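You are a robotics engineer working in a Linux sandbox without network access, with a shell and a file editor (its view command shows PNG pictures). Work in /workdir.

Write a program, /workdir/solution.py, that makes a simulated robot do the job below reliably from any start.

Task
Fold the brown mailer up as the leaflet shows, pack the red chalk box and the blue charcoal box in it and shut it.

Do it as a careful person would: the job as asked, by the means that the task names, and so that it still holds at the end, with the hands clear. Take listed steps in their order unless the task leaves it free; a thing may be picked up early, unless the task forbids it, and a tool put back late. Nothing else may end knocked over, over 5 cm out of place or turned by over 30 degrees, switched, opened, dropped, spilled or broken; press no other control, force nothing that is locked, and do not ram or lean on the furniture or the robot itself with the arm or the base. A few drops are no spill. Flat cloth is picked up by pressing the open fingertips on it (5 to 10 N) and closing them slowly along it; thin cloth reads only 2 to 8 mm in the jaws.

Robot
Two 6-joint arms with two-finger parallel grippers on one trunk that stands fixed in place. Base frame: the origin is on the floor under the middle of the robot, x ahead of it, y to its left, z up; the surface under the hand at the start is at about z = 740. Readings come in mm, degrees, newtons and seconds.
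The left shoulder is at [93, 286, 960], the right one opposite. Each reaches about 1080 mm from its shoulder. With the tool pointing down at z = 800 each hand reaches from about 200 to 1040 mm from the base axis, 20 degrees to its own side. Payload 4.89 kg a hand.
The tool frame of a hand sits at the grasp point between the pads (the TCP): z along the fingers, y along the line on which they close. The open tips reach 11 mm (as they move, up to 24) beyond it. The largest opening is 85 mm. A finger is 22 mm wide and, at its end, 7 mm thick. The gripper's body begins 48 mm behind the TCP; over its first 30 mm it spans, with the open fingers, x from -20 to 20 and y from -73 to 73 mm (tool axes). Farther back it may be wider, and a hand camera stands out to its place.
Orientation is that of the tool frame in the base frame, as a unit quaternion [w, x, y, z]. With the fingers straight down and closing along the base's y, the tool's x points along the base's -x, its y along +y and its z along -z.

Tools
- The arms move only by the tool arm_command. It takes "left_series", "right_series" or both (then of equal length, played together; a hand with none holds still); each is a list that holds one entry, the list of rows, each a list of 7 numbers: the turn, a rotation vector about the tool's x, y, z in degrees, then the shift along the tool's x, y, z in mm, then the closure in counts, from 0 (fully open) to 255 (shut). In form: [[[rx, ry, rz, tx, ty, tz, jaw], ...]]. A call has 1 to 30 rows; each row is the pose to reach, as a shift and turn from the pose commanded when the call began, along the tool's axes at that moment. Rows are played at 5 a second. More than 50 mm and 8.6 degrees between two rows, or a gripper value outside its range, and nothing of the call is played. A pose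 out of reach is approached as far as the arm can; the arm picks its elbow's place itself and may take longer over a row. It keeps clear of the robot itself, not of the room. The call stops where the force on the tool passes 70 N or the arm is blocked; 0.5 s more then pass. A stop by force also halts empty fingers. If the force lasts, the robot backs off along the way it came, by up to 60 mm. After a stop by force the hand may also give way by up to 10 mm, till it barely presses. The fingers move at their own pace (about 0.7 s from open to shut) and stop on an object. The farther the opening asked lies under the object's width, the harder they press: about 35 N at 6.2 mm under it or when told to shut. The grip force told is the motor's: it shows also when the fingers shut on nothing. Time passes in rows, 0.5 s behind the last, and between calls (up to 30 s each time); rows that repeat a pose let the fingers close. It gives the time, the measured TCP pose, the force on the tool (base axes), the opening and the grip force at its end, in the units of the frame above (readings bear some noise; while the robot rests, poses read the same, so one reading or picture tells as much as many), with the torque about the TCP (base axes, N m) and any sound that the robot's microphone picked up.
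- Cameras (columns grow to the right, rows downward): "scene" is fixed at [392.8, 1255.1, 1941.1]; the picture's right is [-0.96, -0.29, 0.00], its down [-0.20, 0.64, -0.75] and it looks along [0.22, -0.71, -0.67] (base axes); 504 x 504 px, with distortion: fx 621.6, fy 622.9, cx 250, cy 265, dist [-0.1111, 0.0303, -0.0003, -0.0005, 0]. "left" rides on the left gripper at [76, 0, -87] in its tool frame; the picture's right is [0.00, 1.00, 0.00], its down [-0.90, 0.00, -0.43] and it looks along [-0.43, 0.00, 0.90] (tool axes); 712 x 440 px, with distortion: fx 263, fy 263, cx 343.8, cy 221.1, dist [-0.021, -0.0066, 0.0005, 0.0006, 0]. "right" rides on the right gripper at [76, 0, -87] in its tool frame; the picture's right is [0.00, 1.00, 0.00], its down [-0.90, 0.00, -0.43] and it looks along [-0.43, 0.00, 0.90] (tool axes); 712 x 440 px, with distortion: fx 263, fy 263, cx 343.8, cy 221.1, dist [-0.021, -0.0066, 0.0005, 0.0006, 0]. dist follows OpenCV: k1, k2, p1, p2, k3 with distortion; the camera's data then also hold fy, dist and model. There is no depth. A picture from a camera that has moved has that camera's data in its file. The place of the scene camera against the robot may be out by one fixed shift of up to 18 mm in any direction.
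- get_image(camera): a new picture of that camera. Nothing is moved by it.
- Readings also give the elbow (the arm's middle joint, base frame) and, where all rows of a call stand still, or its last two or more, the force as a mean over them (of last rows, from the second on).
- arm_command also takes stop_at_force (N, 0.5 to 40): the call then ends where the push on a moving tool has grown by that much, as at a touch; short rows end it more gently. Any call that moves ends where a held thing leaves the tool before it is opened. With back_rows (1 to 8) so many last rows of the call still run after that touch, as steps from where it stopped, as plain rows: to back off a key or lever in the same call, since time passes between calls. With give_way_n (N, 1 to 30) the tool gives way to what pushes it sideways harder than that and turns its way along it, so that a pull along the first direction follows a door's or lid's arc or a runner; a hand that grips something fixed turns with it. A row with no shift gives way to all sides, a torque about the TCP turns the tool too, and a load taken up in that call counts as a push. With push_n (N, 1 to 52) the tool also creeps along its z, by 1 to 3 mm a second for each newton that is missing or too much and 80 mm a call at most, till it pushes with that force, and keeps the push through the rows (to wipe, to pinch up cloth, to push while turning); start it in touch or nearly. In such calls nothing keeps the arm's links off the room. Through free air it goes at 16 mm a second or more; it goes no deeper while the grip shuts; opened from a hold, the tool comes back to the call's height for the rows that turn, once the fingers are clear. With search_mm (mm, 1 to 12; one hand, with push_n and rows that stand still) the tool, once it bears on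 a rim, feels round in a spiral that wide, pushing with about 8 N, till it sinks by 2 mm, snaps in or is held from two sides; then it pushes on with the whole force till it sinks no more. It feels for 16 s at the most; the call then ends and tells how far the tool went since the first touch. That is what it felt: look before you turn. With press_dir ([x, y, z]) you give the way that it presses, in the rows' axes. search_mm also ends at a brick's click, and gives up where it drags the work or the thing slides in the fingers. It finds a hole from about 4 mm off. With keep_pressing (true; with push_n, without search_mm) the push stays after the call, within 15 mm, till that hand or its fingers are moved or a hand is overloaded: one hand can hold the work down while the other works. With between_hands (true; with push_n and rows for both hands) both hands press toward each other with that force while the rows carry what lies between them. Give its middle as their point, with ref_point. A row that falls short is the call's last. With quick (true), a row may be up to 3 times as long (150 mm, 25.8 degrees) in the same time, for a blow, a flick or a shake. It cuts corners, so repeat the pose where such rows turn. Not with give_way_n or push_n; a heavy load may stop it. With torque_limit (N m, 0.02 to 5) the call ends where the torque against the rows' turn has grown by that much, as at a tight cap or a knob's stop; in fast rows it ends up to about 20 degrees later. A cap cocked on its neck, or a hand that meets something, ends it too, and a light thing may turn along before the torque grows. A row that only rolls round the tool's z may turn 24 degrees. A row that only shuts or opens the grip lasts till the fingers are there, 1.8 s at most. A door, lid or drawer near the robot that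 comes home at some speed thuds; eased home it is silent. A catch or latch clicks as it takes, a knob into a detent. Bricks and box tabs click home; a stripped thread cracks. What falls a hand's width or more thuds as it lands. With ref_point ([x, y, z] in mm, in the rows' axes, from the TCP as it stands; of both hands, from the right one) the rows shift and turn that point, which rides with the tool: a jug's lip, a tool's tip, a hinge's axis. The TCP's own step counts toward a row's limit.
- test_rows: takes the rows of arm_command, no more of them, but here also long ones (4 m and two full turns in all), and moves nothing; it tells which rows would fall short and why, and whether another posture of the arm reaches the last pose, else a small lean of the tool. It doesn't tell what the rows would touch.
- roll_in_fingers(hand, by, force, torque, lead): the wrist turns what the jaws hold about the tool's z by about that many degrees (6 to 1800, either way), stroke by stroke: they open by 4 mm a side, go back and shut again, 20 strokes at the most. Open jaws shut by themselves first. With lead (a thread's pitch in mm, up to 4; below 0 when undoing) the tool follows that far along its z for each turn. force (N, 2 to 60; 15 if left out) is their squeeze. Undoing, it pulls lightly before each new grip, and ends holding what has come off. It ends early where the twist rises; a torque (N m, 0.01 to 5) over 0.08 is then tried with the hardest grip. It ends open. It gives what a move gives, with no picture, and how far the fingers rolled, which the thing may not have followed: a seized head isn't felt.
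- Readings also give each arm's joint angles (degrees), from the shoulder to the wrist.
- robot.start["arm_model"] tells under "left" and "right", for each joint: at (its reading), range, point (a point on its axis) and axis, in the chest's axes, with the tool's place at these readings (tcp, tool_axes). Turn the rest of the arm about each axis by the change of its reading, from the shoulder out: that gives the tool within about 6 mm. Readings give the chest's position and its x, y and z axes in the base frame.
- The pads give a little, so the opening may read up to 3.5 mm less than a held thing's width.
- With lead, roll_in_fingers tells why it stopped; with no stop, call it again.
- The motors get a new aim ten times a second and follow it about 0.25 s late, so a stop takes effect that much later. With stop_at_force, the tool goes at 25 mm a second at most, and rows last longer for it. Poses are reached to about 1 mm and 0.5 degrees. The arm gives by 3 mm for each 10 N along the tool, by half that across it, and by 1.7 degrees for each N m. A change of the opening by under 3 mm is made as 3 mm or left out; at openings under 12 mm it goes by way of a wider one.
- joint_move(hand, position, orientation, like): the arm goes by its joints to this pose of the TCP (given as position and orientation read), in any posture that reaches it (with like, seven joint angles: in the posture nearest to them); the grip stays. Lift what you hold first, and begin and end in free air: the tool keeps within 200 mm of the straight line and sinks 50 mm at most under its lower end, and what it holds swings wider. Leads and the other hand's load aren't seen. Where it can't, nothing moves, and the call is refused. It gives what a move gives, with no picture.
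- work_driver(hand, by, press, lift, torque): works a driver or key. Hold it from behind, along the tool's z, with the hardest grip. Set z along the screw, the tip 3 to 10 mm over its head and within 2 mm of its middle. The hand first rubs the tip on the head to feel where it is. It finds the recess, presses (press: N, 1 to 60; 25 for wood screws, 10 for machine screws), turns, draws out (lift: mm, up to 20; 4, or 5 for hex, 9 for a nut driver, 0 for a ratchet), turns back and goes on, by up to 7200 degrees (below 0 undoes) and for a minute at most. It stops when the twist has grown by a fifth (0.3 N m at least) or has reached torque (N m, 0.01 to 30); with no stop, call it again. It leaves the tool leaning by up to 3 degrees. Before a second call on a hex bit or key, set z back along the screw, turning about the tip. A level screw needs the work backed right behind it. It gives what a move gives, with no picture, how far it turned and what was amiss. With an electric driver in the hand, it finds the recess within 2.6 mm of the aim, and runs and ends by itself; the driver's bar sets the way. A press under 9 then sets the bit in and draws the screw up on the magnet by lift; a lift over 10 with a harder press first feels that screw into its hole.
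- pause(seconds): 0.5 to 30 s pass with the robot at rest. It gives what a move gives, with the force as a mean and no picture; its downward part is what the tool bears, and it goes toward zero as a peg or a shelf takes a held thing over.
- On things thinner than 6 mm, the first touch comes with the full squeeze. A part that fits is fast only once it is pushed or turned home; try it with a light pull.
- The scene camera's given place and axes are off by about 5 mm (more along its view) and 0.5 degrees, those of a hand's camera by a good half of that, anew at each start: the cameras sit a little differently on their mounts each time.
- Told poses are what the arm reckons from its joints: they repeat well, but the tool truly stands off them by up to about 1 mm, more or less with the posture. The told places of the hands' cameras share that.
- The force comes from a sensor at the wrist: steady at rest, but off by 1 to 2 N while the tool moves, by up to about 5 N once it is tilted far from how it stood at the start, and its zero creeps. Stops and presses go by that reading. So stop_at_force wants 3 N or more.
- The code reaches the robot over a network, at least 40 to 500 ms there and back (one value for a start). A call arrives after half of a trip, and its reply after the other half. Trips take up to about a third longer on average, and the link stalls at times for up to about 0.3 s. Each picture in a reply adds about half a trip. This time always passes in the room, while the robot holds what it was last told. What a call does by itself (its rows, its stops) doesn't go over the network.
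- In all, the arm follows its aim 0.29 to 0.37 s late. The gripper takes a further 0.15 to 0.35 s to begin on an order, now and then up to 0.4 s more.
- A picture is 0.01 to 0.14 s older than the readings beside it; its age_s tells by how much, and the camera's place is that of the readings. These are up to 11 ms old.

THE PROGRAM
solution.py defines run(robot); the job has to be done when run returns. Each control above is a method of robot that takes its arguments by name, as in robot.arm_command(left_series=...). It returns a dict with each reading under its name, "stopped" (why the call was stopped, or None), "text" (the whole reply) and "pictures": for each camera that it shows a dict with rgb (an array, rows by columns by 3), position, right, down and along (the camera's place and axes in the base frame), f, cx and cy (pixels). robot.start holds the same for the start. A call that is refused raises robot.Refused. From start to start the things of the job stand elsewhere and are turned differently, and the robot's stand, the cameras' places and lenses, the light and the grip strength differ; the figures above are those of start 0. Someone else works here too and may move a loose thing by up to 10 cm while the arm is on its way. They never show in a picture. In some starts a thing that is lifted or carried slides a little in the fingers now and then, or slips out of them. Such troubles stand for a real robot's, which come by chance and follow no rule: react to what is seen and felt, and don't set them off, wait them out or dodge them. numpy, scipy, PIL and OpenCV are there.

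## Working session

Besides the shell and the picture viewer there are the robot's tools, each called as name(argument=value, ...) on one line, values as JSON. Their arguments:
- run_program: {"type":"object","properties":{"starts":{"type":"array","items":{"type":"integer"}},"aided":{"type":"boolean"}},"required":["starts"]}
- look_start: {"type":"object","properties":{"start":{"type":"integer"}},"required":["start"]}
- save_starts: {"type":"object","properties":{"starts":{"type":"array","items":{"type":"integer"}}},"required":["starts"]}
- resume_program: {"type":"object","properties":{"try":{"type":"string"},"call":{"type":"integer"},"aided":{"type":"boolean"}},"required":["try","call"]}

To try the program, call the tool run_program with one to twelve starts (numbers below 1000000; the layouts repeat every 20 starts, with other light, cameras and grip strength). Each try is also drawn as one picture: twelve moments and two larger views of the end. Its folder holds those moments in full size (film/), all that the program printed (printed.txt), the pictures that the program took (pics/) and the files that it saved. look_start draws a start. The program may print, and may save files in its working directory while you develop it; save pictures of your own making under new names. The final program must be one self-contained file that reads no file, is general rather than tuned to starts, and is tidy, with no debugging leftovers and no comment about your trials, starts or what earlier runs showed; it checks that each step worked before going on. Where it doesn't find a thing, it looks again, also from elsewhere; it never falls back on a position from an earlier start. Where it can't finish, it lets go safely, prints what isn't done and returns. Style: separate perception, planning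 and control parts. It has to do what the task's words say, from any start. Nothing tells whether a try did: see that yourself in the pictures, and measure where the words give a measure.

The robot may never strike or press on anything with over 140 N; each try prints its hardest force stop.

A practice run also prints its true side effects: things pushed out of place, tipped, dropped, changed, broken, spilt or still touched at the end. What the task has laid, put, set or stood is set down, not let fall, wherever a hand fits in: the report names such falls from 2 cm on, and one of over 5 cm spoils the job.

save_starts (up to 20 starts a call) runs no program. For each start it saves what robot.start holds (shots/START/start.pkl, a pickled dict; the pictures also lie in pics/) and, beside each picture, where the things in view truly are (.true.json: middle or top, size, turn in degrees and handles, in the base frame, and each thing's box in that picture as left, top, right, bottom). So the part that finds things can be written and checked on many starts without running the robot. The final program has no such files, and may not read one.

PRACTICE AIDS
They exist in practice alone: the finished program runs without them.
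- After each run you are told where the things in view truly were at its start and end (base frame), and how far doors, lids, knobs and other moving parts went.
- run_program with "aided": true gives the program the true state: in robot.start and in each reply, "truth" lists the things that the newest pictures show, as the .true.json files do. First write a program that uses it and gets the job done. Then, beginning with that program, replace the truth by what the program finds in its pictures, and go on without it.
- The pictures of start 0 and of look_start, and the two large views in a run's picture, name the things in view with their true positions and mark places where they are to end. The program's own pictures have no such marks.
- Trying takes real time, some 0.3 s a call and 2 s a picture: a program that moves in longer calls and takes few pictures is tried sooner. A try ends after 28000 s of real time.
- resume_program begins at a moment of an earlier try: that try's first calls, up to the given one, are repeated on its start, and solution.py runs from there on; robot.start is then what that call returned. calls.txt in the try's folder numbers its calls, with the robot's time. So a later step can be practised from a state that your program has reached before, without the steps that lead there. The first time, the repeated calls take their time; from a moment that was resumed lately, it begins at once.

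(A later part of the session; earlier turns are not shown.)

View /workdir/tmp/m.png

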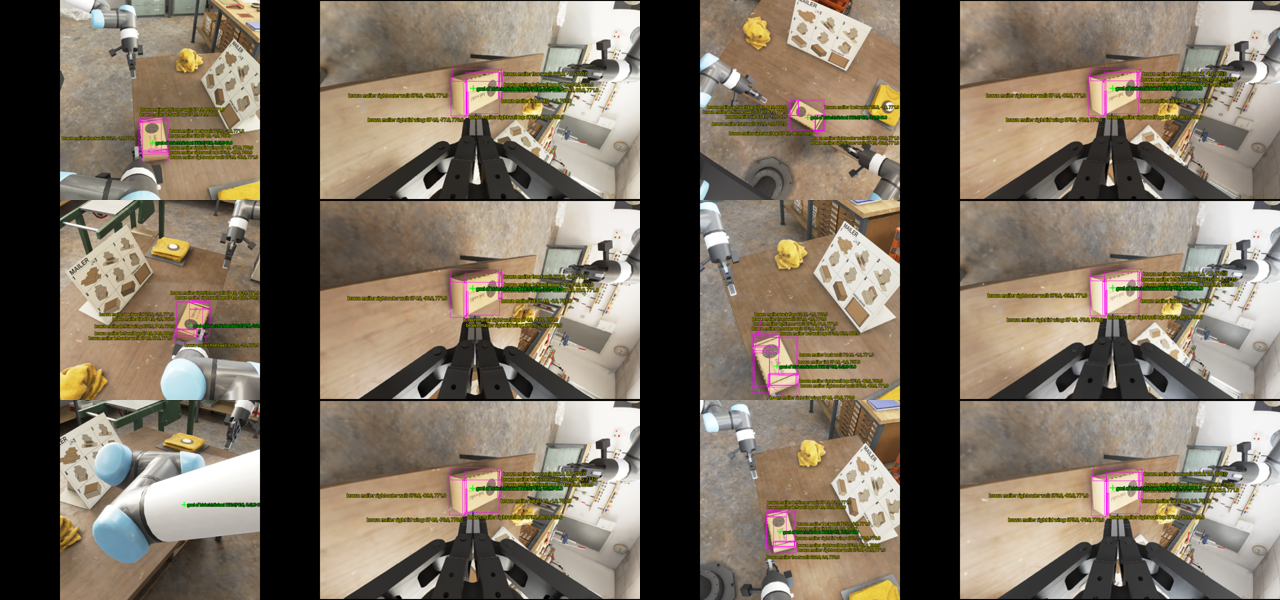

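run_program(starts=[28,32,39,43,53,56,40], aided=false)

```text
start 28: the program ran to its end; ended at 846 s after 324 calls; force stops 0; side effects: none; picture: runs/077_start28/film.png
truly, at the start (base frame, mm): brown mailer middle [705.0, 10.0, 741.0], turned -62.0 degrees; red chalk box middle [844.0, -282.0, 748.0], turned -12.0 degrees; brown mailer inside top [708.0, 12.0, 743.0], turned -62.0 degrees; blue charcoal box middle [816.0, 305.0, 748.0], turned 155.0 degrees; brown mailer left inner wall middle [619.0, 171.0, 741.0], turned to -0.0 degrees (shut 90.0, open 0.0); brown mailer left wall top middle [634.0, 143.0, 741.0], turned to -0.0 degrees (shut 90.0, open 0.0); brown mailer left front ear middle [584.0, 68.0, 741.0], turned to -0.0 degrees (shut 90.0, open 0.0); brown mailer left outer wall middle [649.0, 114.0, 741.0], turned to -0.0 degrees (shut 90.0, open 0.0); brown mailer right inner wall middle [790.0, -150.0, 741.0], turned to -0.0 degrees (shut 90.0, open 0.0); brown mailer right front ear middle [685.0, -121.0, 741.0], turned to -0.0 degrees (shut 90.0, open 0.0); brown mailer right wall top middle [775.0, -122.0, 741.0], turned to -0.0 degrees (shut 90.0, open 0.0); brown mailer left back ear middle [724.0, 142.0, 741.0], turned to 0.0 degrees (shut 90.0, open 0.0); brown mailer right outer wall middle [760.0, -93.0, 741.0], turned to -0.0 degrees (shut 90.0, open 0.0); brown mailer front wall middle [634.0, -27.0, 741.0], turned to 0.0 degrees (shut 90.0, open 0.0); brown mailer left lid wing middle [800.0, 172.0, 741.0], turned to 0.0 degrees (shut 90.0, open 0.0); folded yellow t-shirt middle [980.0, -499.0, 777.0], turned -89.0 degrees
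truly, at the end (base frame, mm): brown mailer middle [673.0, 0.0, 741.0], turned -90.0 degrees; red chalk box middle [664.0, -12.0, 751.0], turned 89.0 degrees; brown mailer inside top [677.0, 0.0, 743.0], turned -90.0 degrees; blue charcoal box middle [705.0, 3.0, 751.0], turned 90.0 degrees; brown mailer right wall top middle [673.0, -85.0, 799.0], turned to 91.2 degrees (shut 90.0, open 0.0); brown mailer left wall top middle [673.0, 85.0, 799.0], turned to 92.0 degrees (shut 90.0, open 0.0); brown mailer right outer wall middle [673.0, -89.0, 771.0], turned to 89.5 degrees (shut 90.0, open 0.0); brown mailer left outer wall middle [673.0, 89.0, 771.0], turned to 89.5 degrees (shut 90.0, open 0.0); brown mailer right lid wing middle [674.0, -76.0, 776.0], turned to 93.5 degrees (shut 90.0, open 0.0); brown mailer right inner wall middle [673.0, -81.0, 771.0], turned to 88.1 degrees (shut 90.0, open 0.0); brown mailer left lid wing middle [674.0, 76.0, 776.0], turned to 93.7 degrees (shut 90.0, open 0.0); brown mailer left inner wall middle [673.0, 81.0, 771.0], turned to 87.3 degrees (shut 90.0, open 0.0); brown mailer lid middle [673.0, 0.0, 797.0], turned to 91.4 degrees (shut 90.0, open 0.0); brown mailer front wall middle [621.0, 0.0, 770.0], turned to 89.1 degrees (shut 90.0, open 0.0); brown mailer tuck flap middle [624.0, 0.0, 769.0], turned to 88.2 degrees (shut 90.0, open 0.0); brown mailer back wall middle [724.0, 0.0, 771.0], turned to 91.3 degrees (shut 90.0, open 0.0)
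truly, parts that move: brown mailer left inner wall turns from 90 (shut) to 0 (open) degrees: -0 at the start, -0 to 99.2 on the way, 87.3 at the end; brown mailer left wall top turns from 90 (shut) to 0 (open) degrees: -0 at the start, -0 to 99.3 on the way, 92 at the end; brown mailer left front ear turns from 90 (shut) to 0 (open) degrees: -0 at the start, -24.2 to 145.9 on the way, 89.4 at the end; brown mailer left outer wall turns from 90 (shut) to 0 (open) degrees: -0 at the start, -0 to 90.4 on the way, 89.5 at the end; brown mailer right inner wall turns from 90 (shut) to 0 (open) degrees: -0 at the start, -0 to 110.3 on the way, 88.1 at the end; brown mailer right front ear turns from 90 (shut) to 0 (open) degrees: -0 at the start, -24.2 to 149 on the way, 89.4 at the end; brown mailer right wall top turns from 90 (shut) to 0 (open) degrees: -0 at the start, -0 to 94.9 on the way, 91.2 at the end; brown mailer left back ear turns from 90 (shut) to 0 (open) degrees: 0 at the start, -27.3 to 148.5 on the way, 89.5 at the end
The mailer is folded, packed and shut.

start 32: the program ran to its end; ended at 808 s after 317 calls; force stops 0; side effects: none; picture: runs/077_start32/film.png
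truly, at the start (base frame, mm): brown mailer middle [765.0, 155.0, 741.0], turned -67.0 degrees; red chalk box middle [766.0, -280.0, 748.0], turned -58.0 degrees; brown mailer inside top [769.0, 156.0, 743.0], turned -67.0 degrees; blue charcoal box middle [824.0, 413.0, 748.0], turned -20.0 degrees; brown mailer left front ear middle [651.0, 224.0, 741.0], turned to -0.0 degrees (shut 90.0, open 0.0); brown mailer left inner wall middle [696.0, 322.0, 741.0], turned to -0.0 degrees (shut 90.0, open 0.0); brown mailer left wall top middle [708.0, 293.0, 741.0], turned to -0.0 degrees (shut 90.0, open 0.0); brown mailer left outer wall middle [720.0, 263.0, 741.0], turned to -0.0 degrees (shut 90.0, open 0.0); brown mailer right front ear middle [734.0, 25.0, 741.0], turned to -0.0 degrees (shut 90.0, open 0.0); brown mailer front wall middle [691.0, 124.0, 741.0], turned to 0.0 degrees (shut 90.0, open 0.0); brown mailer left back ear middle [797.0, 284.0, 741.0], turned to 0.0 degrees (shut 90.0, open 0.0); brown mailer right inner wall middle [835.0, -13.0, 741.0], turned to -0.0 degrees (shut 90.0, open 0.0); brown mailer right wall top middle [823.0, 16.0, 741.0], turned to -0.0 degrees (shut 90.0, open 0.0); brown mailer right outer wall middle [811.0, 46.0, 741.0], turned to -0.0 degrees (shut 90.0, open 0.0); brown mailer back wall middle [840.0, 186.0, 741.0], turned to -0.0 degrees (shut 90.0, open 0.0); brown mailer left lid wing middle [875.0, 307.0, 741.0], turned to 0.0 degrees (shut 90.0, open 0.0)
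truly, at the end (base frame, mm): brown mailer middle [674.0, 0.0, 741.0], turned -90.0 degrees; red chalk box middle [663.0, -10.0, 751.0], turned -92.0 degrees; brown mailer inside top [678.0, 0.0, 743.0], turned -90.0 degrees; blue charcoal box middle [706.0, 4.0, 751.0], turned -90.0 degrees; brown mailer left wall top middle [674.0, 85.0, 800.0], turned to 89.5 degrees (shut 90.0, open 0.0); brown mailer right wall top middle [674.0, -85.0, 799.0], turned to 90.8 degrees (shut 90.0, open 0.0); brown mailer right outer wall middle [674.0, -89.0, 771.0], turned to 89.5 degrees (shut 90.0, open 0.0); brown mailer left outer wall middle [674.0, 88.0, 771.0], turned to 89.5 degrees (shut 90.0, open 0.0); brown mailer left lid wing middle [675.0, 76.0, 776.0], turned to 91.7 degrees (shut 90.0, open 0.0); brown mailer right lid wing middle [675.0, -77.0, 776.0], turned to 91.5 degrees (shut 90.0, open 0.0); brown mailer left inner wall middle [674.0, 81.0, 771.0], turned to 89.8 degrees (shut 90.0, open 0.0); brown mailer right inner wall middle [674.0, -81.0, 771.0], turned to 88.5 degrees (shut 90.0, open 0.0); brown mailer lid middle [674.0, 0.0, 797.0], turned to 91.4 degrees (shut 90.0, open 0.0); brown mailer front wall middle [622.0, 0.0, 770.0], turned to 89.1 degrees (shut 90.0, open 0.0); brown mailer tuck flap middle [625.0, 0.0, 769.0], turned to 88.2 degrees (shut 90.0, open 0.0); brown mailer back wall middle [725.0, 0.0, 771.0], turned to 91.3 degrees (shut 90.0, open 0.0)
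truly, parts that move: brown mailer left front ear turns from 90 (shut) to 0 (open) degrees: -0 at the start, -18.2 to 146.8 on the way, 89.4 at the end; brown mailer left inner wall turns from 90 (shut) to 0 (open) degrees: -0 at the start, -0 to 109.6 on the way, 89.8 at the end; brown mailer left wall top turns from 90 (shut) to 0 (open) degrees: -0 at the start, -0 to 99.4 on the way, 89.5 at the end; brown mailer left outer wall turns from 90 (shut) to 0 (open) degrees: -0 at the start, -0 to 90.4 on the way, 89.5 at the end; brown mailer right front ear turns from 90 (shut) to 0 (open) degrees: -0 at the start, -18.2 to 147.6 on the way, 89.4 at the end; brown mailer front wall turns from 90 (shut) to 0 (open) degrees: 0 at the start, -0.5 to 143 on the way, 89.1 at the end; brown mailer left back ear turns from 90 (shut) to 0 (open) degrees: 0 at the start, -24.5 to 144.8 on the way, 89.4 at the end; brown mailer right inner wall turns from 90 (shut) to 0 (open) degrees: -0 at the start, -0 to 109.6 on the way, 88.5 at the end
The mailer is folded, packed and shut.

start 39: the program ran to its end; ended at 883 s after 326 calls; force stops 0; side effects: none; picture: runs/077_start39/film.png
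truly, at the start (base frame, mm): brown mailer middle [779.0, 46.0, 741.0], turned -116.0 degrees; red chalk box middle [775.0, -193.0, 748.0], turned 160.0 degrees; brown mailer inside top [783.0, 44.0, 743.0], turned -116.0 degrees; blue charcoal box middle [768.0, 370.0, 748.0], turned 32.0 degrees; brown mailer left front ear middle [756.0, 178.0, 741.0], turned to -0.0 degrees (shut 90.0, open 0.0); brown mailer right inner wall middle [699.0, -116.0, 741.0], turned to -0.0 degrees (shut 90.0, open 0.0); brown mailer right front ear middle [661.0, -15.0, 741.0], turned to -0.0 degrees (shut 90.0, open 0.0); brown mailer right wall top middle [713.0, -88.0, 741.0], turned to -0.0 degrees (shut 90.0, open 0.0); brown mailer left inner wall middle [859.0, 209.0, 741.0], turned to -0.0 degrees (shut 90.0, open 0.0); brown mailer right outer wall middle [727.0, -59.0, 741.0], turned to -0.0 degrees (shut 90.0, open 0.0); brown mailer left wall top middle [845.0, 181.0, 741.0], turned to -0.0 degrees (shut 90.0, open 0.0); brown mailer left outer wall middle [831.0, 152.0, 741.0], turned to -0.0 degrees (shut 90.0, open 0.0); brown mailer front wall middle [707.0, 82.0, 741.0], turned to 0.0 degrees (shut 90.0, open 0.0); brown mailer right back ear middle [802.0, -85.0, 741.0], turned to 0.0 degrees (shut 90.0, open 0.0); yellow t-shirt middle [986.0, 501.0, 772.0], its own corners (two of the hem, then the upper outer ends) [[1000.0, 416.0, 742.0], [982.0, 493.0, 741.0], [1084.0, 549.0, 741.0], [912.0, 444.0, 741.0]], the middle of its top edge [1013.0, 591.0, 742.0], 21% lying open; brown mailer left back ear middle [897.0, 108.0, 741.0], turned to 0.0 degrees (shut 90.0, open 0.0)
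truly, at the end (base frame, mm): brown mailer middle [674.0, 0.0, 741.0], turned -90.0 degrees; red chalk box middle [664.0, -12.0, 751.0], turned -91.0 degrees; brown mailer inside top [678.0, 0.0, 743.0], turned -90.0 degrees; blue charcoal box middle [705.0, 2.0, 751.0], turned -91.0 degrees; brown mailer left wall top middle [675.0, 86.0, 800.0], turned to 89.6 degrees (shut 90.0, open 0.0); brown mailer right wall top middle [674.0, -85.0, 799.0], turned to 90.9 degrees (shut 90.0, open 0.0); brown mailer left outer wall middle [675.0, 89.0, 771.0], turned to 89.5 degrees (shut 90.0, open 0.0); brown mailer right outer wall middle [674.0, -88.0, 771.0], turned to 89.5 degrees (shut 90.0, open 0.0); brown mailer left lid wing middle [676.0, 77.0, 776.0], turned to 91.9 degrees (shut 90.0, open 0.0); brown mailer right lid wing middle [675.0, -76.0, 776.0], turned to 92.2 degrees (shut 90.0, open 0.0); brown mailer left inner wall middle [675.0, 82.0, 771.0], turned to 89.6 degrees (shut 90.0, open 0.0); brown mailer right inner wall middle [674.0, -81.0, 771.0], turned to 88.4 degrees (shut 90.0, open 0.0); brown mailer lid middle [675.0, 0.0, 797.0], turned to 91.3 degrees (shut 90.0, open 0.0); brown mailer front wall middle [622.0, 1.0, 770.0], turned to 89.1 degrees (shut 90.0, open 0.0); brown mailer tuck flap middle [625.0, 1.0, 769.0], turned to 88.2 degrees (shut 90.0, open 0.0); brown mailer back wall middle [725.0, 0.0, 771.0], turned to 91.3 degrees (shut 90.0, open 0.0)
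truly, parts that move: brown mailer left front ear turns from 90 (shut) to 0 (open) degrees: -0 at the start, -28.4 to 151.2 on the way, 89.4 at the end; brown mailer right inner wall turns from 90 (shut) to 0 (open) degrees: -0 at the start, -0 to 110.2 on the way, 88.4 at the end; brown mailer right front ear turns from 90 (shut) to 0 (open) degrees: -0 at the start, -28.4 to 148.7 on the way, 89.4 at the end; brown mailer right wall top turns from 90 (shut) to 0 (open) degrees: -0 at the start, -0 to 94.9 on the way, 90.9 at the end; brown mailer left inner wall turns from 90 (shut) to 0 (open) degrees: -0 at the start, -0 to 109.5 on the way, 89.6 at the end; brown mailer right outer wall turns from 90 (shut) to 0 (open) degrees: -0 at the start, -0 to 90.4 on the way, 89.5 at the end; brown mailer left wall top turns from 90 (shut) to 0 (open) degrees: -0 at the start, -0 to 99.4 on the way, 89.6 at the end; brown mailer left outer wall turns from 90 (shut) to 0 (open) degrees: -0 at the start, -0 to 90.4 on the way, 89.5 at the end
The mailer is folded, packed and shut.

start 43: the program ran to its end; ended at 914 s after 335 calls; force stops 0; side effects: none; picture: runs/077_start43/film.png
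truly, at the start (base frame, mm): brown mailer middle [742.0, -72.0, 741.0], turned -116.0 degrees; red chalk box middle [788.0, -306.0, 748.0], turned 3.0 degrees; brown mailer inside top [746.0, -74.0, 743.0], turned -116.0 degrees; blue charcoal box middle [840.0, 301.0, 748.0], turned 121.0 degrees; brown mailer right inner wall middle [663.0, -235.0, 741.0], turned to -0.0 degrees (shut 90.0, open 0.0); brown mailer right wall top middle [677.0, -207.0, 741.0], turned to -0.0 degrees (shut 90.0, open 0.0); brown mailer right front ear middle [624.0, -134.0, 741.0], turned to -0.0 degrees (shut 90.0, open 0.0); brown mailer right outer wall middle [691.0, -178.0, 741.0], turned to -0.0 degrees (shut 90.0, open 0.0); brown mailer right back ear middle [767.0, -203.0, 741.0], turned to 0.0 degrees (shut 90.0, open 0.0); brown mailer front wall middle [670.0, -37.0, 741.0], turned to 0.0 degrees (shut 90.0, open 0.0); brown mailer right lid wing middle [843.0, -230.0, 741.0], turned to 0.0 degrees (shut 90.0, open 0.0); brown mailer back wall middle [815.0, -107.0, 741.0], turned to -0.0 degrees (shut 90.0, open 0.0); brown mailer left front ear middle [718.0, 59.0, 741.0], turned to -0.0 degrees (shut 90.0, open 0.0); brown mailer lid middle [886.0, -142.0, 741.0], turned to -0.0 degrees (shut 90.0, open 0.0)
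truly, at the end (base frame, mm): brown mailer middle [674.0, 0.0, 741.0], turned -90.0 degrees; red chalk box middle [663.0, -12.0, 751.0], turned 92.0 degrees; brown mailer inside top [678.0, 0.0, 743.0], turned -90.0 degrees; blue charcoal box middle [706.0, 6.0, 751.0], turned 90.0 degrees; brown mailer right wall top middle [674.0, -86.0, 799.0], turned to 91.7 degrees (shut 90.0, open 0.0); brown mailer left wall top middle [674.0, 85.0, 800.0], turned to 89.5 degrees (shut 90.0, open 0.0); brown mailer right outer wall middle [674.0, -89.0, 771.0], turned to 89.5 degrees (shut 90.0, open 0.0); brown mailer left outer wall middle [674.0, 88.0, 771.0], turned to 89.5 degrees (shut 90.0, open 0.0); brown mailer right lid wing middle [675.0, -76.0, 776.0], turned to 94.0 degrees (shut 90.0, open 0.0); brown mailer right inner wall middle [674.0, -82.0, 771.0], turned to 87.6 degrees (shut 90.0, open 0.0); brown mailer left lid wing middle [675.0, 75.0, 776.0], turned to 93.0 degrees (shut 90.0, open 0.0); brown mailer left inner wall middle [674.0, 81.0, 771.0], turned to 89.8 degrees (shut 90.0, open 0.0); brown mailer lid middle [674.0, 0.0, 797.0], turned to 91.4 degrees (shut 90.0, open 0.0); brown mailer front wall middle [622.0, 0.0, 770.0], turned to 89.1 degrees (shut 90.0, open 0.0); brown mailer tuck flap middle [625.0, 0.0, 769.0], turned to 88.2 degrees (shut 90.0, open 0.0); brown mailer back wall middle [725.0, -1.0, 771.0], turned to 91.3 degrees (shut 90.0, open 0.0)
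truly, parts that move: brown mailer right inner wall turns from 90 (shut) to 0 (open) degrees: -0 at the start, -0 to 111 on the way, 87.6 at the end; brown mailer right wall top turns from 90 (shut) to 0 (open) degrees: -0 at the start, -0 to 94.9 on the way, 91.7 at the end; brown mailer right front ear turns from 90 (shut) to 0 (open) degrees: -0 at the start, -27.9 to 149.5 on the way, 89.4 at the end; brown mailer right outer wall turns from 90 (shut) to 0 (open) degrees: -0 at the start, -0 to 90.8 on the way, 89.5 at the end; brown mailer right back ear turns from 90 (shut) to 0 (open) degrees: 0 at the start, -22 to 144.9 on the way, 89.5 at the end; brown mailer front wall turns from 90 (shut) to 0 (open) degrees: 0 at the start, -0.2 to 147 on the way, 89.1 at the end; brown mailer right lid wing turns from 90 (shut) to 0 (open) degrees: 0 at the start, 0 to 162.3 on the way, 94 at the end; brown mailer back wall turns from 90 (shut) to 0 (open) degrees: -0 at the start, -0.3 to 144.3 on the way, 91.3 at the end
The mailer is folded, packed and shut.

start 53: the program ran to its end; ended at 829 s after 321 calls; force stops 0; side effects: none; picture: runs/077_start53/film.png
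truly, at the start (base frame, mm): brown mailer middle [767.0, -56.0, 741.0], turned -45.0 degrees; red chalk box middle [734.0, -270.0, 748.0], turned 34.0 degrees; brown mailer inside top [770.0, -53.0, 743.0], turned -45.0 degrees; blue charcoal box middle [765.0, 255.0, 748.0], turned 123.0 degrees; brown mailer left inner wall middle [640.0, 73.0, 741.0], turned to -0.0 degrees (shut 90.0, open 0.0); brown mailer left back ear middle [748.0, 76.0, 741.0], turned to 0.0 degrees (shut 90.0, open 0.0); brown mailer left wall top middle [662.0, 51.0, 741.0], turned to -0.0 degrees (shut 90.0, open 0.0); brown mailer left lid wing middle [812.0, 126.0, 741.0], turned to 0.0 degrees (shut 90.0, open 0.0); brown mailer left outer wall middle [685.0, 28.0, 741.0], turned to -0.0 degrees (shut 90.0, open 0.0); brown mailer front wall middle [710.0, -112.0, 741.0], turned to 0.0 degrees (shut 90.0, open 0.0); brown mailer left front ear middle [635.0, -35.0, 741.0], turned to -0.0 degrees (shut 90.0, open 0.0); brown mailer right front ear middle [786.0, -188.0, 741.0], turned to -0.0 degrees (shut 90.0, open 0.0); brown mailer lid middle [881.0, 56.0, 741.0], turned to -0.0 degrees (shut 90.0, open 0.0); brown mailer back wall middle [825.0, 1.0, 741.0], turned to -0.0 degrees (shut 90.0, open 0.0); brown mailer tuck flap middle [934.0, 109.0, 741.0], turned to -0.0 degrees (shut 90.0, open 0.0); brown mailer right outer wall middle [850.0, -140.0, 741.0], turned to -0.0 degrees (shut 90.0, open 0.0)
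truly, at the end (base frame, mm): brown mailer middle [674.0, -1.0, 741.0], turned -90.0 degrees; red chalk box middle [664.0, -14.0, 751.0], turned 90.0 degrees; brown mailer inside top [678.0, -1.0, 743.0], turned -90.0 degrees; blue charcoal box middle [705.0, 3.0, 751.0], turned 90.0 degrees; brown mailer right wall top middle [674.0, -86.0, 799.0], turned to 90.5 degrees (shut 90.0, open 0.0); brown mailer left wall top middle [674.0, 85.0, 800.0], turned to 89.7 degrees (shut 90.0, open 0.0); brown mailer right outer wall middle [674.0, -89.0, 771.0], turned to 89.5 degrees (shut 90.0, open 0.0); brown mailer left outer wall middle [674.0, 88.0, 771.0], turned to 89.5 degrees (shut 90.0, open 0.0); brown mailer right lid wing middle [675.0, -76.0, 776.0], turned to 93.9 degrees (shut 90.0, open 0.0); brown mailer right inner wall middle [674.0, -82.0, 771.0], turned to 88.7 degrees (shut 90.0, open 0.0); brown mailer left lid wing middle [675.0, 76.0, 776.0], turned to 91.6 degrees (shut 90.0, open 0.0); brown mailer left inner wall middle [674.0, 81.0, 771.0], turned to 89.5 degrees (shut 90.0, open 0.0); brown mailer lid middle [674.0, -1.0, 797.0], turned to 91.3 degrees (shut 90.0, open 0.0); brown mailer front wall middle [622.0, -1.0, 770.0], turned to 89.1 degrees (shut 90.0, open 0.0); brown mailer tuck flap middle [625.0, -1.0, 769.0], turned to 88.2 degrees (shut 90.0, open 0.0); brown mailer back wall middle [725.0, -1.0, 771.0], turned to 91.3 degrees (shut 90.0, open 0.0)
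truly, parts that move: brown mailer left inner wall turns from 90 (shut) to 0 (open) degrees: -0 at the start, -0 to 109.7 on the way, 89.5 at the end; brown mailer left back ear turns from 90 (shut) to 0 (open) degrees: 0 at the start, -24.6 to 142 on the way, 89.5 at the end; brown mailer left wall top turns from 90 (shut) to 0 (open) degrees: -0 at the start, -0 to 99.4 on the way, 89.7 at the end; brown mailer left lid wing turns from 90 (shut) to 0 (open) degrees: 0 at the start, 0 to 159.2 on the way, 91.6 at the end; brown mailer left outer wall turns from 90 (shut) to 0 (open) degrees: -0 at the start, -0 to 90.4 on the way, 89.5 at the end; brown mailer front wall turns from 90 (shut) to 0 (open) degrees: 0 at the start, -0.3 to 147.2 on the way, 89.1 at the end; brown mailer left front ear turns from 90 (shut) to 0 (open) degrees: -0 at the start, -28.3 to 150.1 on the way, 89.4 at the end; brown mailer right front ear turns from 90 (shut) to 0 (open) degrees: -0 at the start, -28.3 to 150.2 on the way, 89.4 at the end
The mailer is folded, packed and shut.

start 56: the program ran to its end; ended at 850 s after 314 calls; force stops 0; side effects: none; picture: runs/077_start56/film.png
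truly, at the start (base frame, mm): brown mailer middle [770.0, 127.0, 741.0], turned -118.0 degrees; red chalk box middle [809.0, -260.0, 748.0], turned -110.0 degrees; brown mailer inside top [774.0, 125.0, 743.0], turned -118.0 degrees; blue charcoal box middle [861.0, 383.0, 748.0], turned 2.0 degrees; brown mailer left front ear middle [750.0, 259.0, 741.0], turned to -0.0 degrees (shut 90.0, open 0.0); brown mailer right inner wall middle [686.0, -34.0, 741.0], turned to -0.0 degrees (shut 90.0, open 0.0); brown mailer right wall top middle [701.0, -6.0, 741.0], turned to -0.0 degrees (shut 90.0, open 0.0); brown mailer right front ear middle [651.0, 69.0, 741.0], turned to -0.0 degrees (shut 90.0, open 0.0); brown mailer right outer wall middle [716.0, 23.0, 741.0], turned to -0.0 degrees (shut 90.0, open 0.0); brown mailer left inner wall middle [854.0, 288.0, 741.0], turned to -0.0 degrees (shut 90.0, open 0.0); brown mailer left wall top middle [840.0, 260.0, 741.0], turned to -0.0 degrees (shut 90.0, open 0.0); brown mailer front wall middle [699.0, 164.0, 741.0], turned to 0.0 degrees (shut 90.0, open 0.0); brown mailer left outer wall middle [825.0, 231.0, 741.0], turned to -0.0 degrees (shut 90.0, open 0.0); brown mailer right back ear middle [791.0, -5.0, 741.0], turned to 0.0 degrees (shut 90.0, open 0.0)
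truly, at the end (base frame, mm): brown mailer middle [723.0, -1.0, 741.0], turned -90.0 degrees; red chalk box middle [712.0, -10.0, 751.0], turned -91.0 degrees; brown mailer inside top [727.0, -1.0, 743.0], turned -90.0 degrees; blue charcoal box middle [755.0, 7.0, 751.0], turned -90.0 degrees; brown mailer right wall top middle [723.0, -86.0, 799.0], turned to 91.6 degrees (shut 90.0, open 0.0); brown mailer left wall top middle [723.0, 85.0, 800.0], turned to 89.6 degrees (shut 90.0, open 0.0); brown mailer right outer wall middle [723.0, -89.0, 771.0], turned to 89.5 degrees (shut 90.0, open 0.0); brown mailer left outer wall middle [723.0, 88.0, 771.0], turned to 89.5 degrees (shut 90.0, open 0.0); brown mailer right lid wing middle [724.0, -76.0, 776.0], turned to 94.3 degrees (shut 90.0, open 0.0); brown mailer right inner wall middle [723.0, -82.0, 771.0], turned to 87.7 degrees (shut 90.0, open 0.0); brown mailer left lid wing middle [724.0, 75.0, 776.0], turned to 92.6 degrees (shut 90.0, open 0.0); brown mailer left inner wall middle [723.0, 81.0, 771.0], turned to 89.7 degrees (shut 90.0, open 0.0); brown mailer lid middle [724.0, -1.0, 797.0], turned to 91.3 degrees (shut 90.0, open 0.0); brown mailer front wall middle [671.0, -1.0, 770.0], turned to 89.1 degrees (shut 90.0, open 0.0); brown mailer tuck flap middle [674.0, -1.0, 769.0], turned to 88.2 degrees (shut 90.0, open 0.0); brown mailer back wall middle [774.0, -1.0, 771.0], turned to 91.3 degrees (shut 90.0, open 0.0)
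truly, parts that move: brown mailer left front ear turns from 90 (shut) to 0 (open) degrees: -0 at the start, -29.5 to 145.3 on the way, 89.4 at the end; brown mailer right inner wall turns from 90 (shut) to 0 (open) degrees: -0 at the start, -0 to 109.6 on the way, 87.7 at the end; brown mailer right wall top turns from 90 (shut) to 0 (open) degrees: -0 at the start, -0 to 94.9 on the way, 91.6 at the end; brown mailer right front ear turns from 90 (shut) to 0 (open) degrees: -0 at the start, -29.5 to 148 on the way, 89.4 at the end; brown mailer right outer wall turns from 90 (shut) to 0 (open) degrees: -0 at the start, -0 to 90.4 on the way, 89.5 at the end; brown mailer left inner wall turns from 90 (shut) to 0 (open) degrees: -0 at the start, -0 to 109 on the way, 89.7 at the end; brown mailer left wall top turns from 90 (shut) to 0 (open) degrees: -0 at the start, -0 to 99.4 on the way, 89.6 at the end; brown mailer front wall turns from 90 (shut) to 0 (open) degrees: 0 at the start, -0.3 to 147.4 on the way, 89.1 at the end
The mailer is folded, packed and shut.

start 40: the program ran to its end; ended at 924 s after 348 calls; force stops 0; side effects: none; picture: runs/077_start40/film.png
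truly, at the start (base frame, mm): brown mailer middle [731.0, 98.0, 741.0], turned -54.0 degrees; red chalk box middle [733.0, -222.0, 748.0], turned -27.0 degrees; brown mailer inside top [734.0, 101.0, 743.0], turned -54.0 degrees; blue charcoal box middle [741.0, 369.0, 748.0], turned -87.0 degrees; brown mailer left inner wall middle [625.0, 245.0, 741.0], turned to -0.0 degrees (shut 90.0, open 0.0); brown mailer left wall top middle [643.0, 220.0, 741.0], turned to -0.0 degrees (shut 90.0, open 0.0); brown mailer left back ear middle [732.0, 232.0, 741.0], turned to 0.0 degrees (shut 90.0, open 0.0); brown mailer left outer wall middle [662.0, 193.0, 741.0], turned to -0.0 degrees (shut 90.0, open 0.0); brown mailer left lid wing middle [803.0, 272.0, 741.0], turned to 0.0 degrees (shut 90.0, open 0.0); brown mailer left front ear middle [604.0, 139.0, 741.0], turned to -0.0 degrees (shut 90.0, open 0.0); brown mailer right front ear middle [731.0, -35.0, 741.0], turned to -0.0 degrees (shut 90.0, open 0.0); brown mailer back wall middle [796.0, 146.0, 741.0], turned to -0.0 degrees (shut 90.0, open 0.0); brown mailer front wall middle [666.0, 51.0, 741.0], turned to 0.0 degrees (shut 90.0, open 0.0); brown mailer lid middle [860.0, 192.0, 741.0], turned to -0.0 degrees (shut 90.0, open 0.0); brown mailer right inner wall middle [838.0, -48.0, 741.0], turned to -0.0 degrees (shut 90.0, open 0.0); brown mailer right wall top middle [819.0, -23.0, 741.0], turned to -0.0 degrees (shut 90.0, open 0.0)
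truly, at the end (base frame, mm): brown mailer middle [673.0, 0.0, 741.0], turned -90.0 degrees; red chalk box middle [661.0, -16.0, 751.0], turned 90.0 degrees; brown mailer inside top [677.0, 0.0, 743.0], turned -90.0 degrees; blue charcoal box middle [704.0, 5.0, 751.0], turned -90.0 degrees; brown mailer right wall top middle [673.0, -85.0, 800.0], turned to 90.4 degrees (shut 90.0, open 0.0); brown mailer left wall top middle [673.0, 85.0, 800.0], turned to 89.4 degrees (shut 90.0, open 0.0); brown mailer right outer wall middle [673.0, -89.0, 771.0], turned to 89.5 degrees (shut 90.0, open 0.0); brown mailer left outer wall middle [673.0, 88.0, 771.0], turned to 89.5 degrees (shut 90.0, open 0.0); brown mailer right lid wing middle [674.0, -76.0, 776.0], turned to 92.3 degrees (shut 90.0, open 0.0); brown mailer left lid wing middle [674.0, 77.0, 776.0], turned to 89.4 degrees (shut 90.0, open 0.0); brown mailer right inner wall middle [673.0, -82.0, 771.0], turned to 88.9 degrees (shut 90.0, open 0.0); brown mailer left inner wall middle [673.0, 81.0, 771.0], turned to 89.9 degrees (shut 90.0, open 0.0); brown mailer lid middle [674.0, 0.0, 797.0], turned to 91.3 degrees (shut 90.0, open 0.0); brown mailer front wall middle [621.0, 0.0, 770.0], turned to 89.1 degrees (shut 90.0, open 0.0); brown mailer tuck flap middle [624.0, 0.0, 769.0], turned to 88.2 degrees (shut 90.0, open 0.0); brown mailer back wall middle [724.0, 0.0, 771.0], turned to 91.3 degrees (shut 90.0, open 0.0)
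truly, parts that move: brown mailer left inner wall turns from 90 (shut) to 0 (open) degrees: -0 at the start, -0 to 109.5 on the way, 89.9 at the end; brown mailer left wall top turns from 90 (shut) to 0 (open) degrees: -0 at the start, -0 to 99.2 on the way, 89.4 at the end; brown mailer left back ear turns from 90 (shut) to 0 (open) degrees: 0 at the start, -20.7 to 148.6 on the way, 89.5 at the end; brown mailer left outer wall turns from 90 (shut) to 0 (open) degrees: -0 at the start, -0 to 90.4 on the way, 89.5 at the end; brown mailer left lid wing turns from 90 (shut) to 0 (open) degrees: 0 at the start, 0 to 155 on the way, 89.4 at the end; brown mailer left front ear turns from 90 (shut) to 0 (open) degrees: -0 at the start, -40.1 to 139.9 on the way, 89.4 at the end; brown mailer right front ear turns from 90 (shut) to 0 (open) degrees: -0 at the start, -40.1 to 150.8 on the way, 89.4 at the end; brown mailer back wall turns from 90 (shut) to 0 (open) degrees: -0 at the start, -0.4 to 143.8 on the way, 91.3 at the end
The mailer is folded, packed and shut.
```

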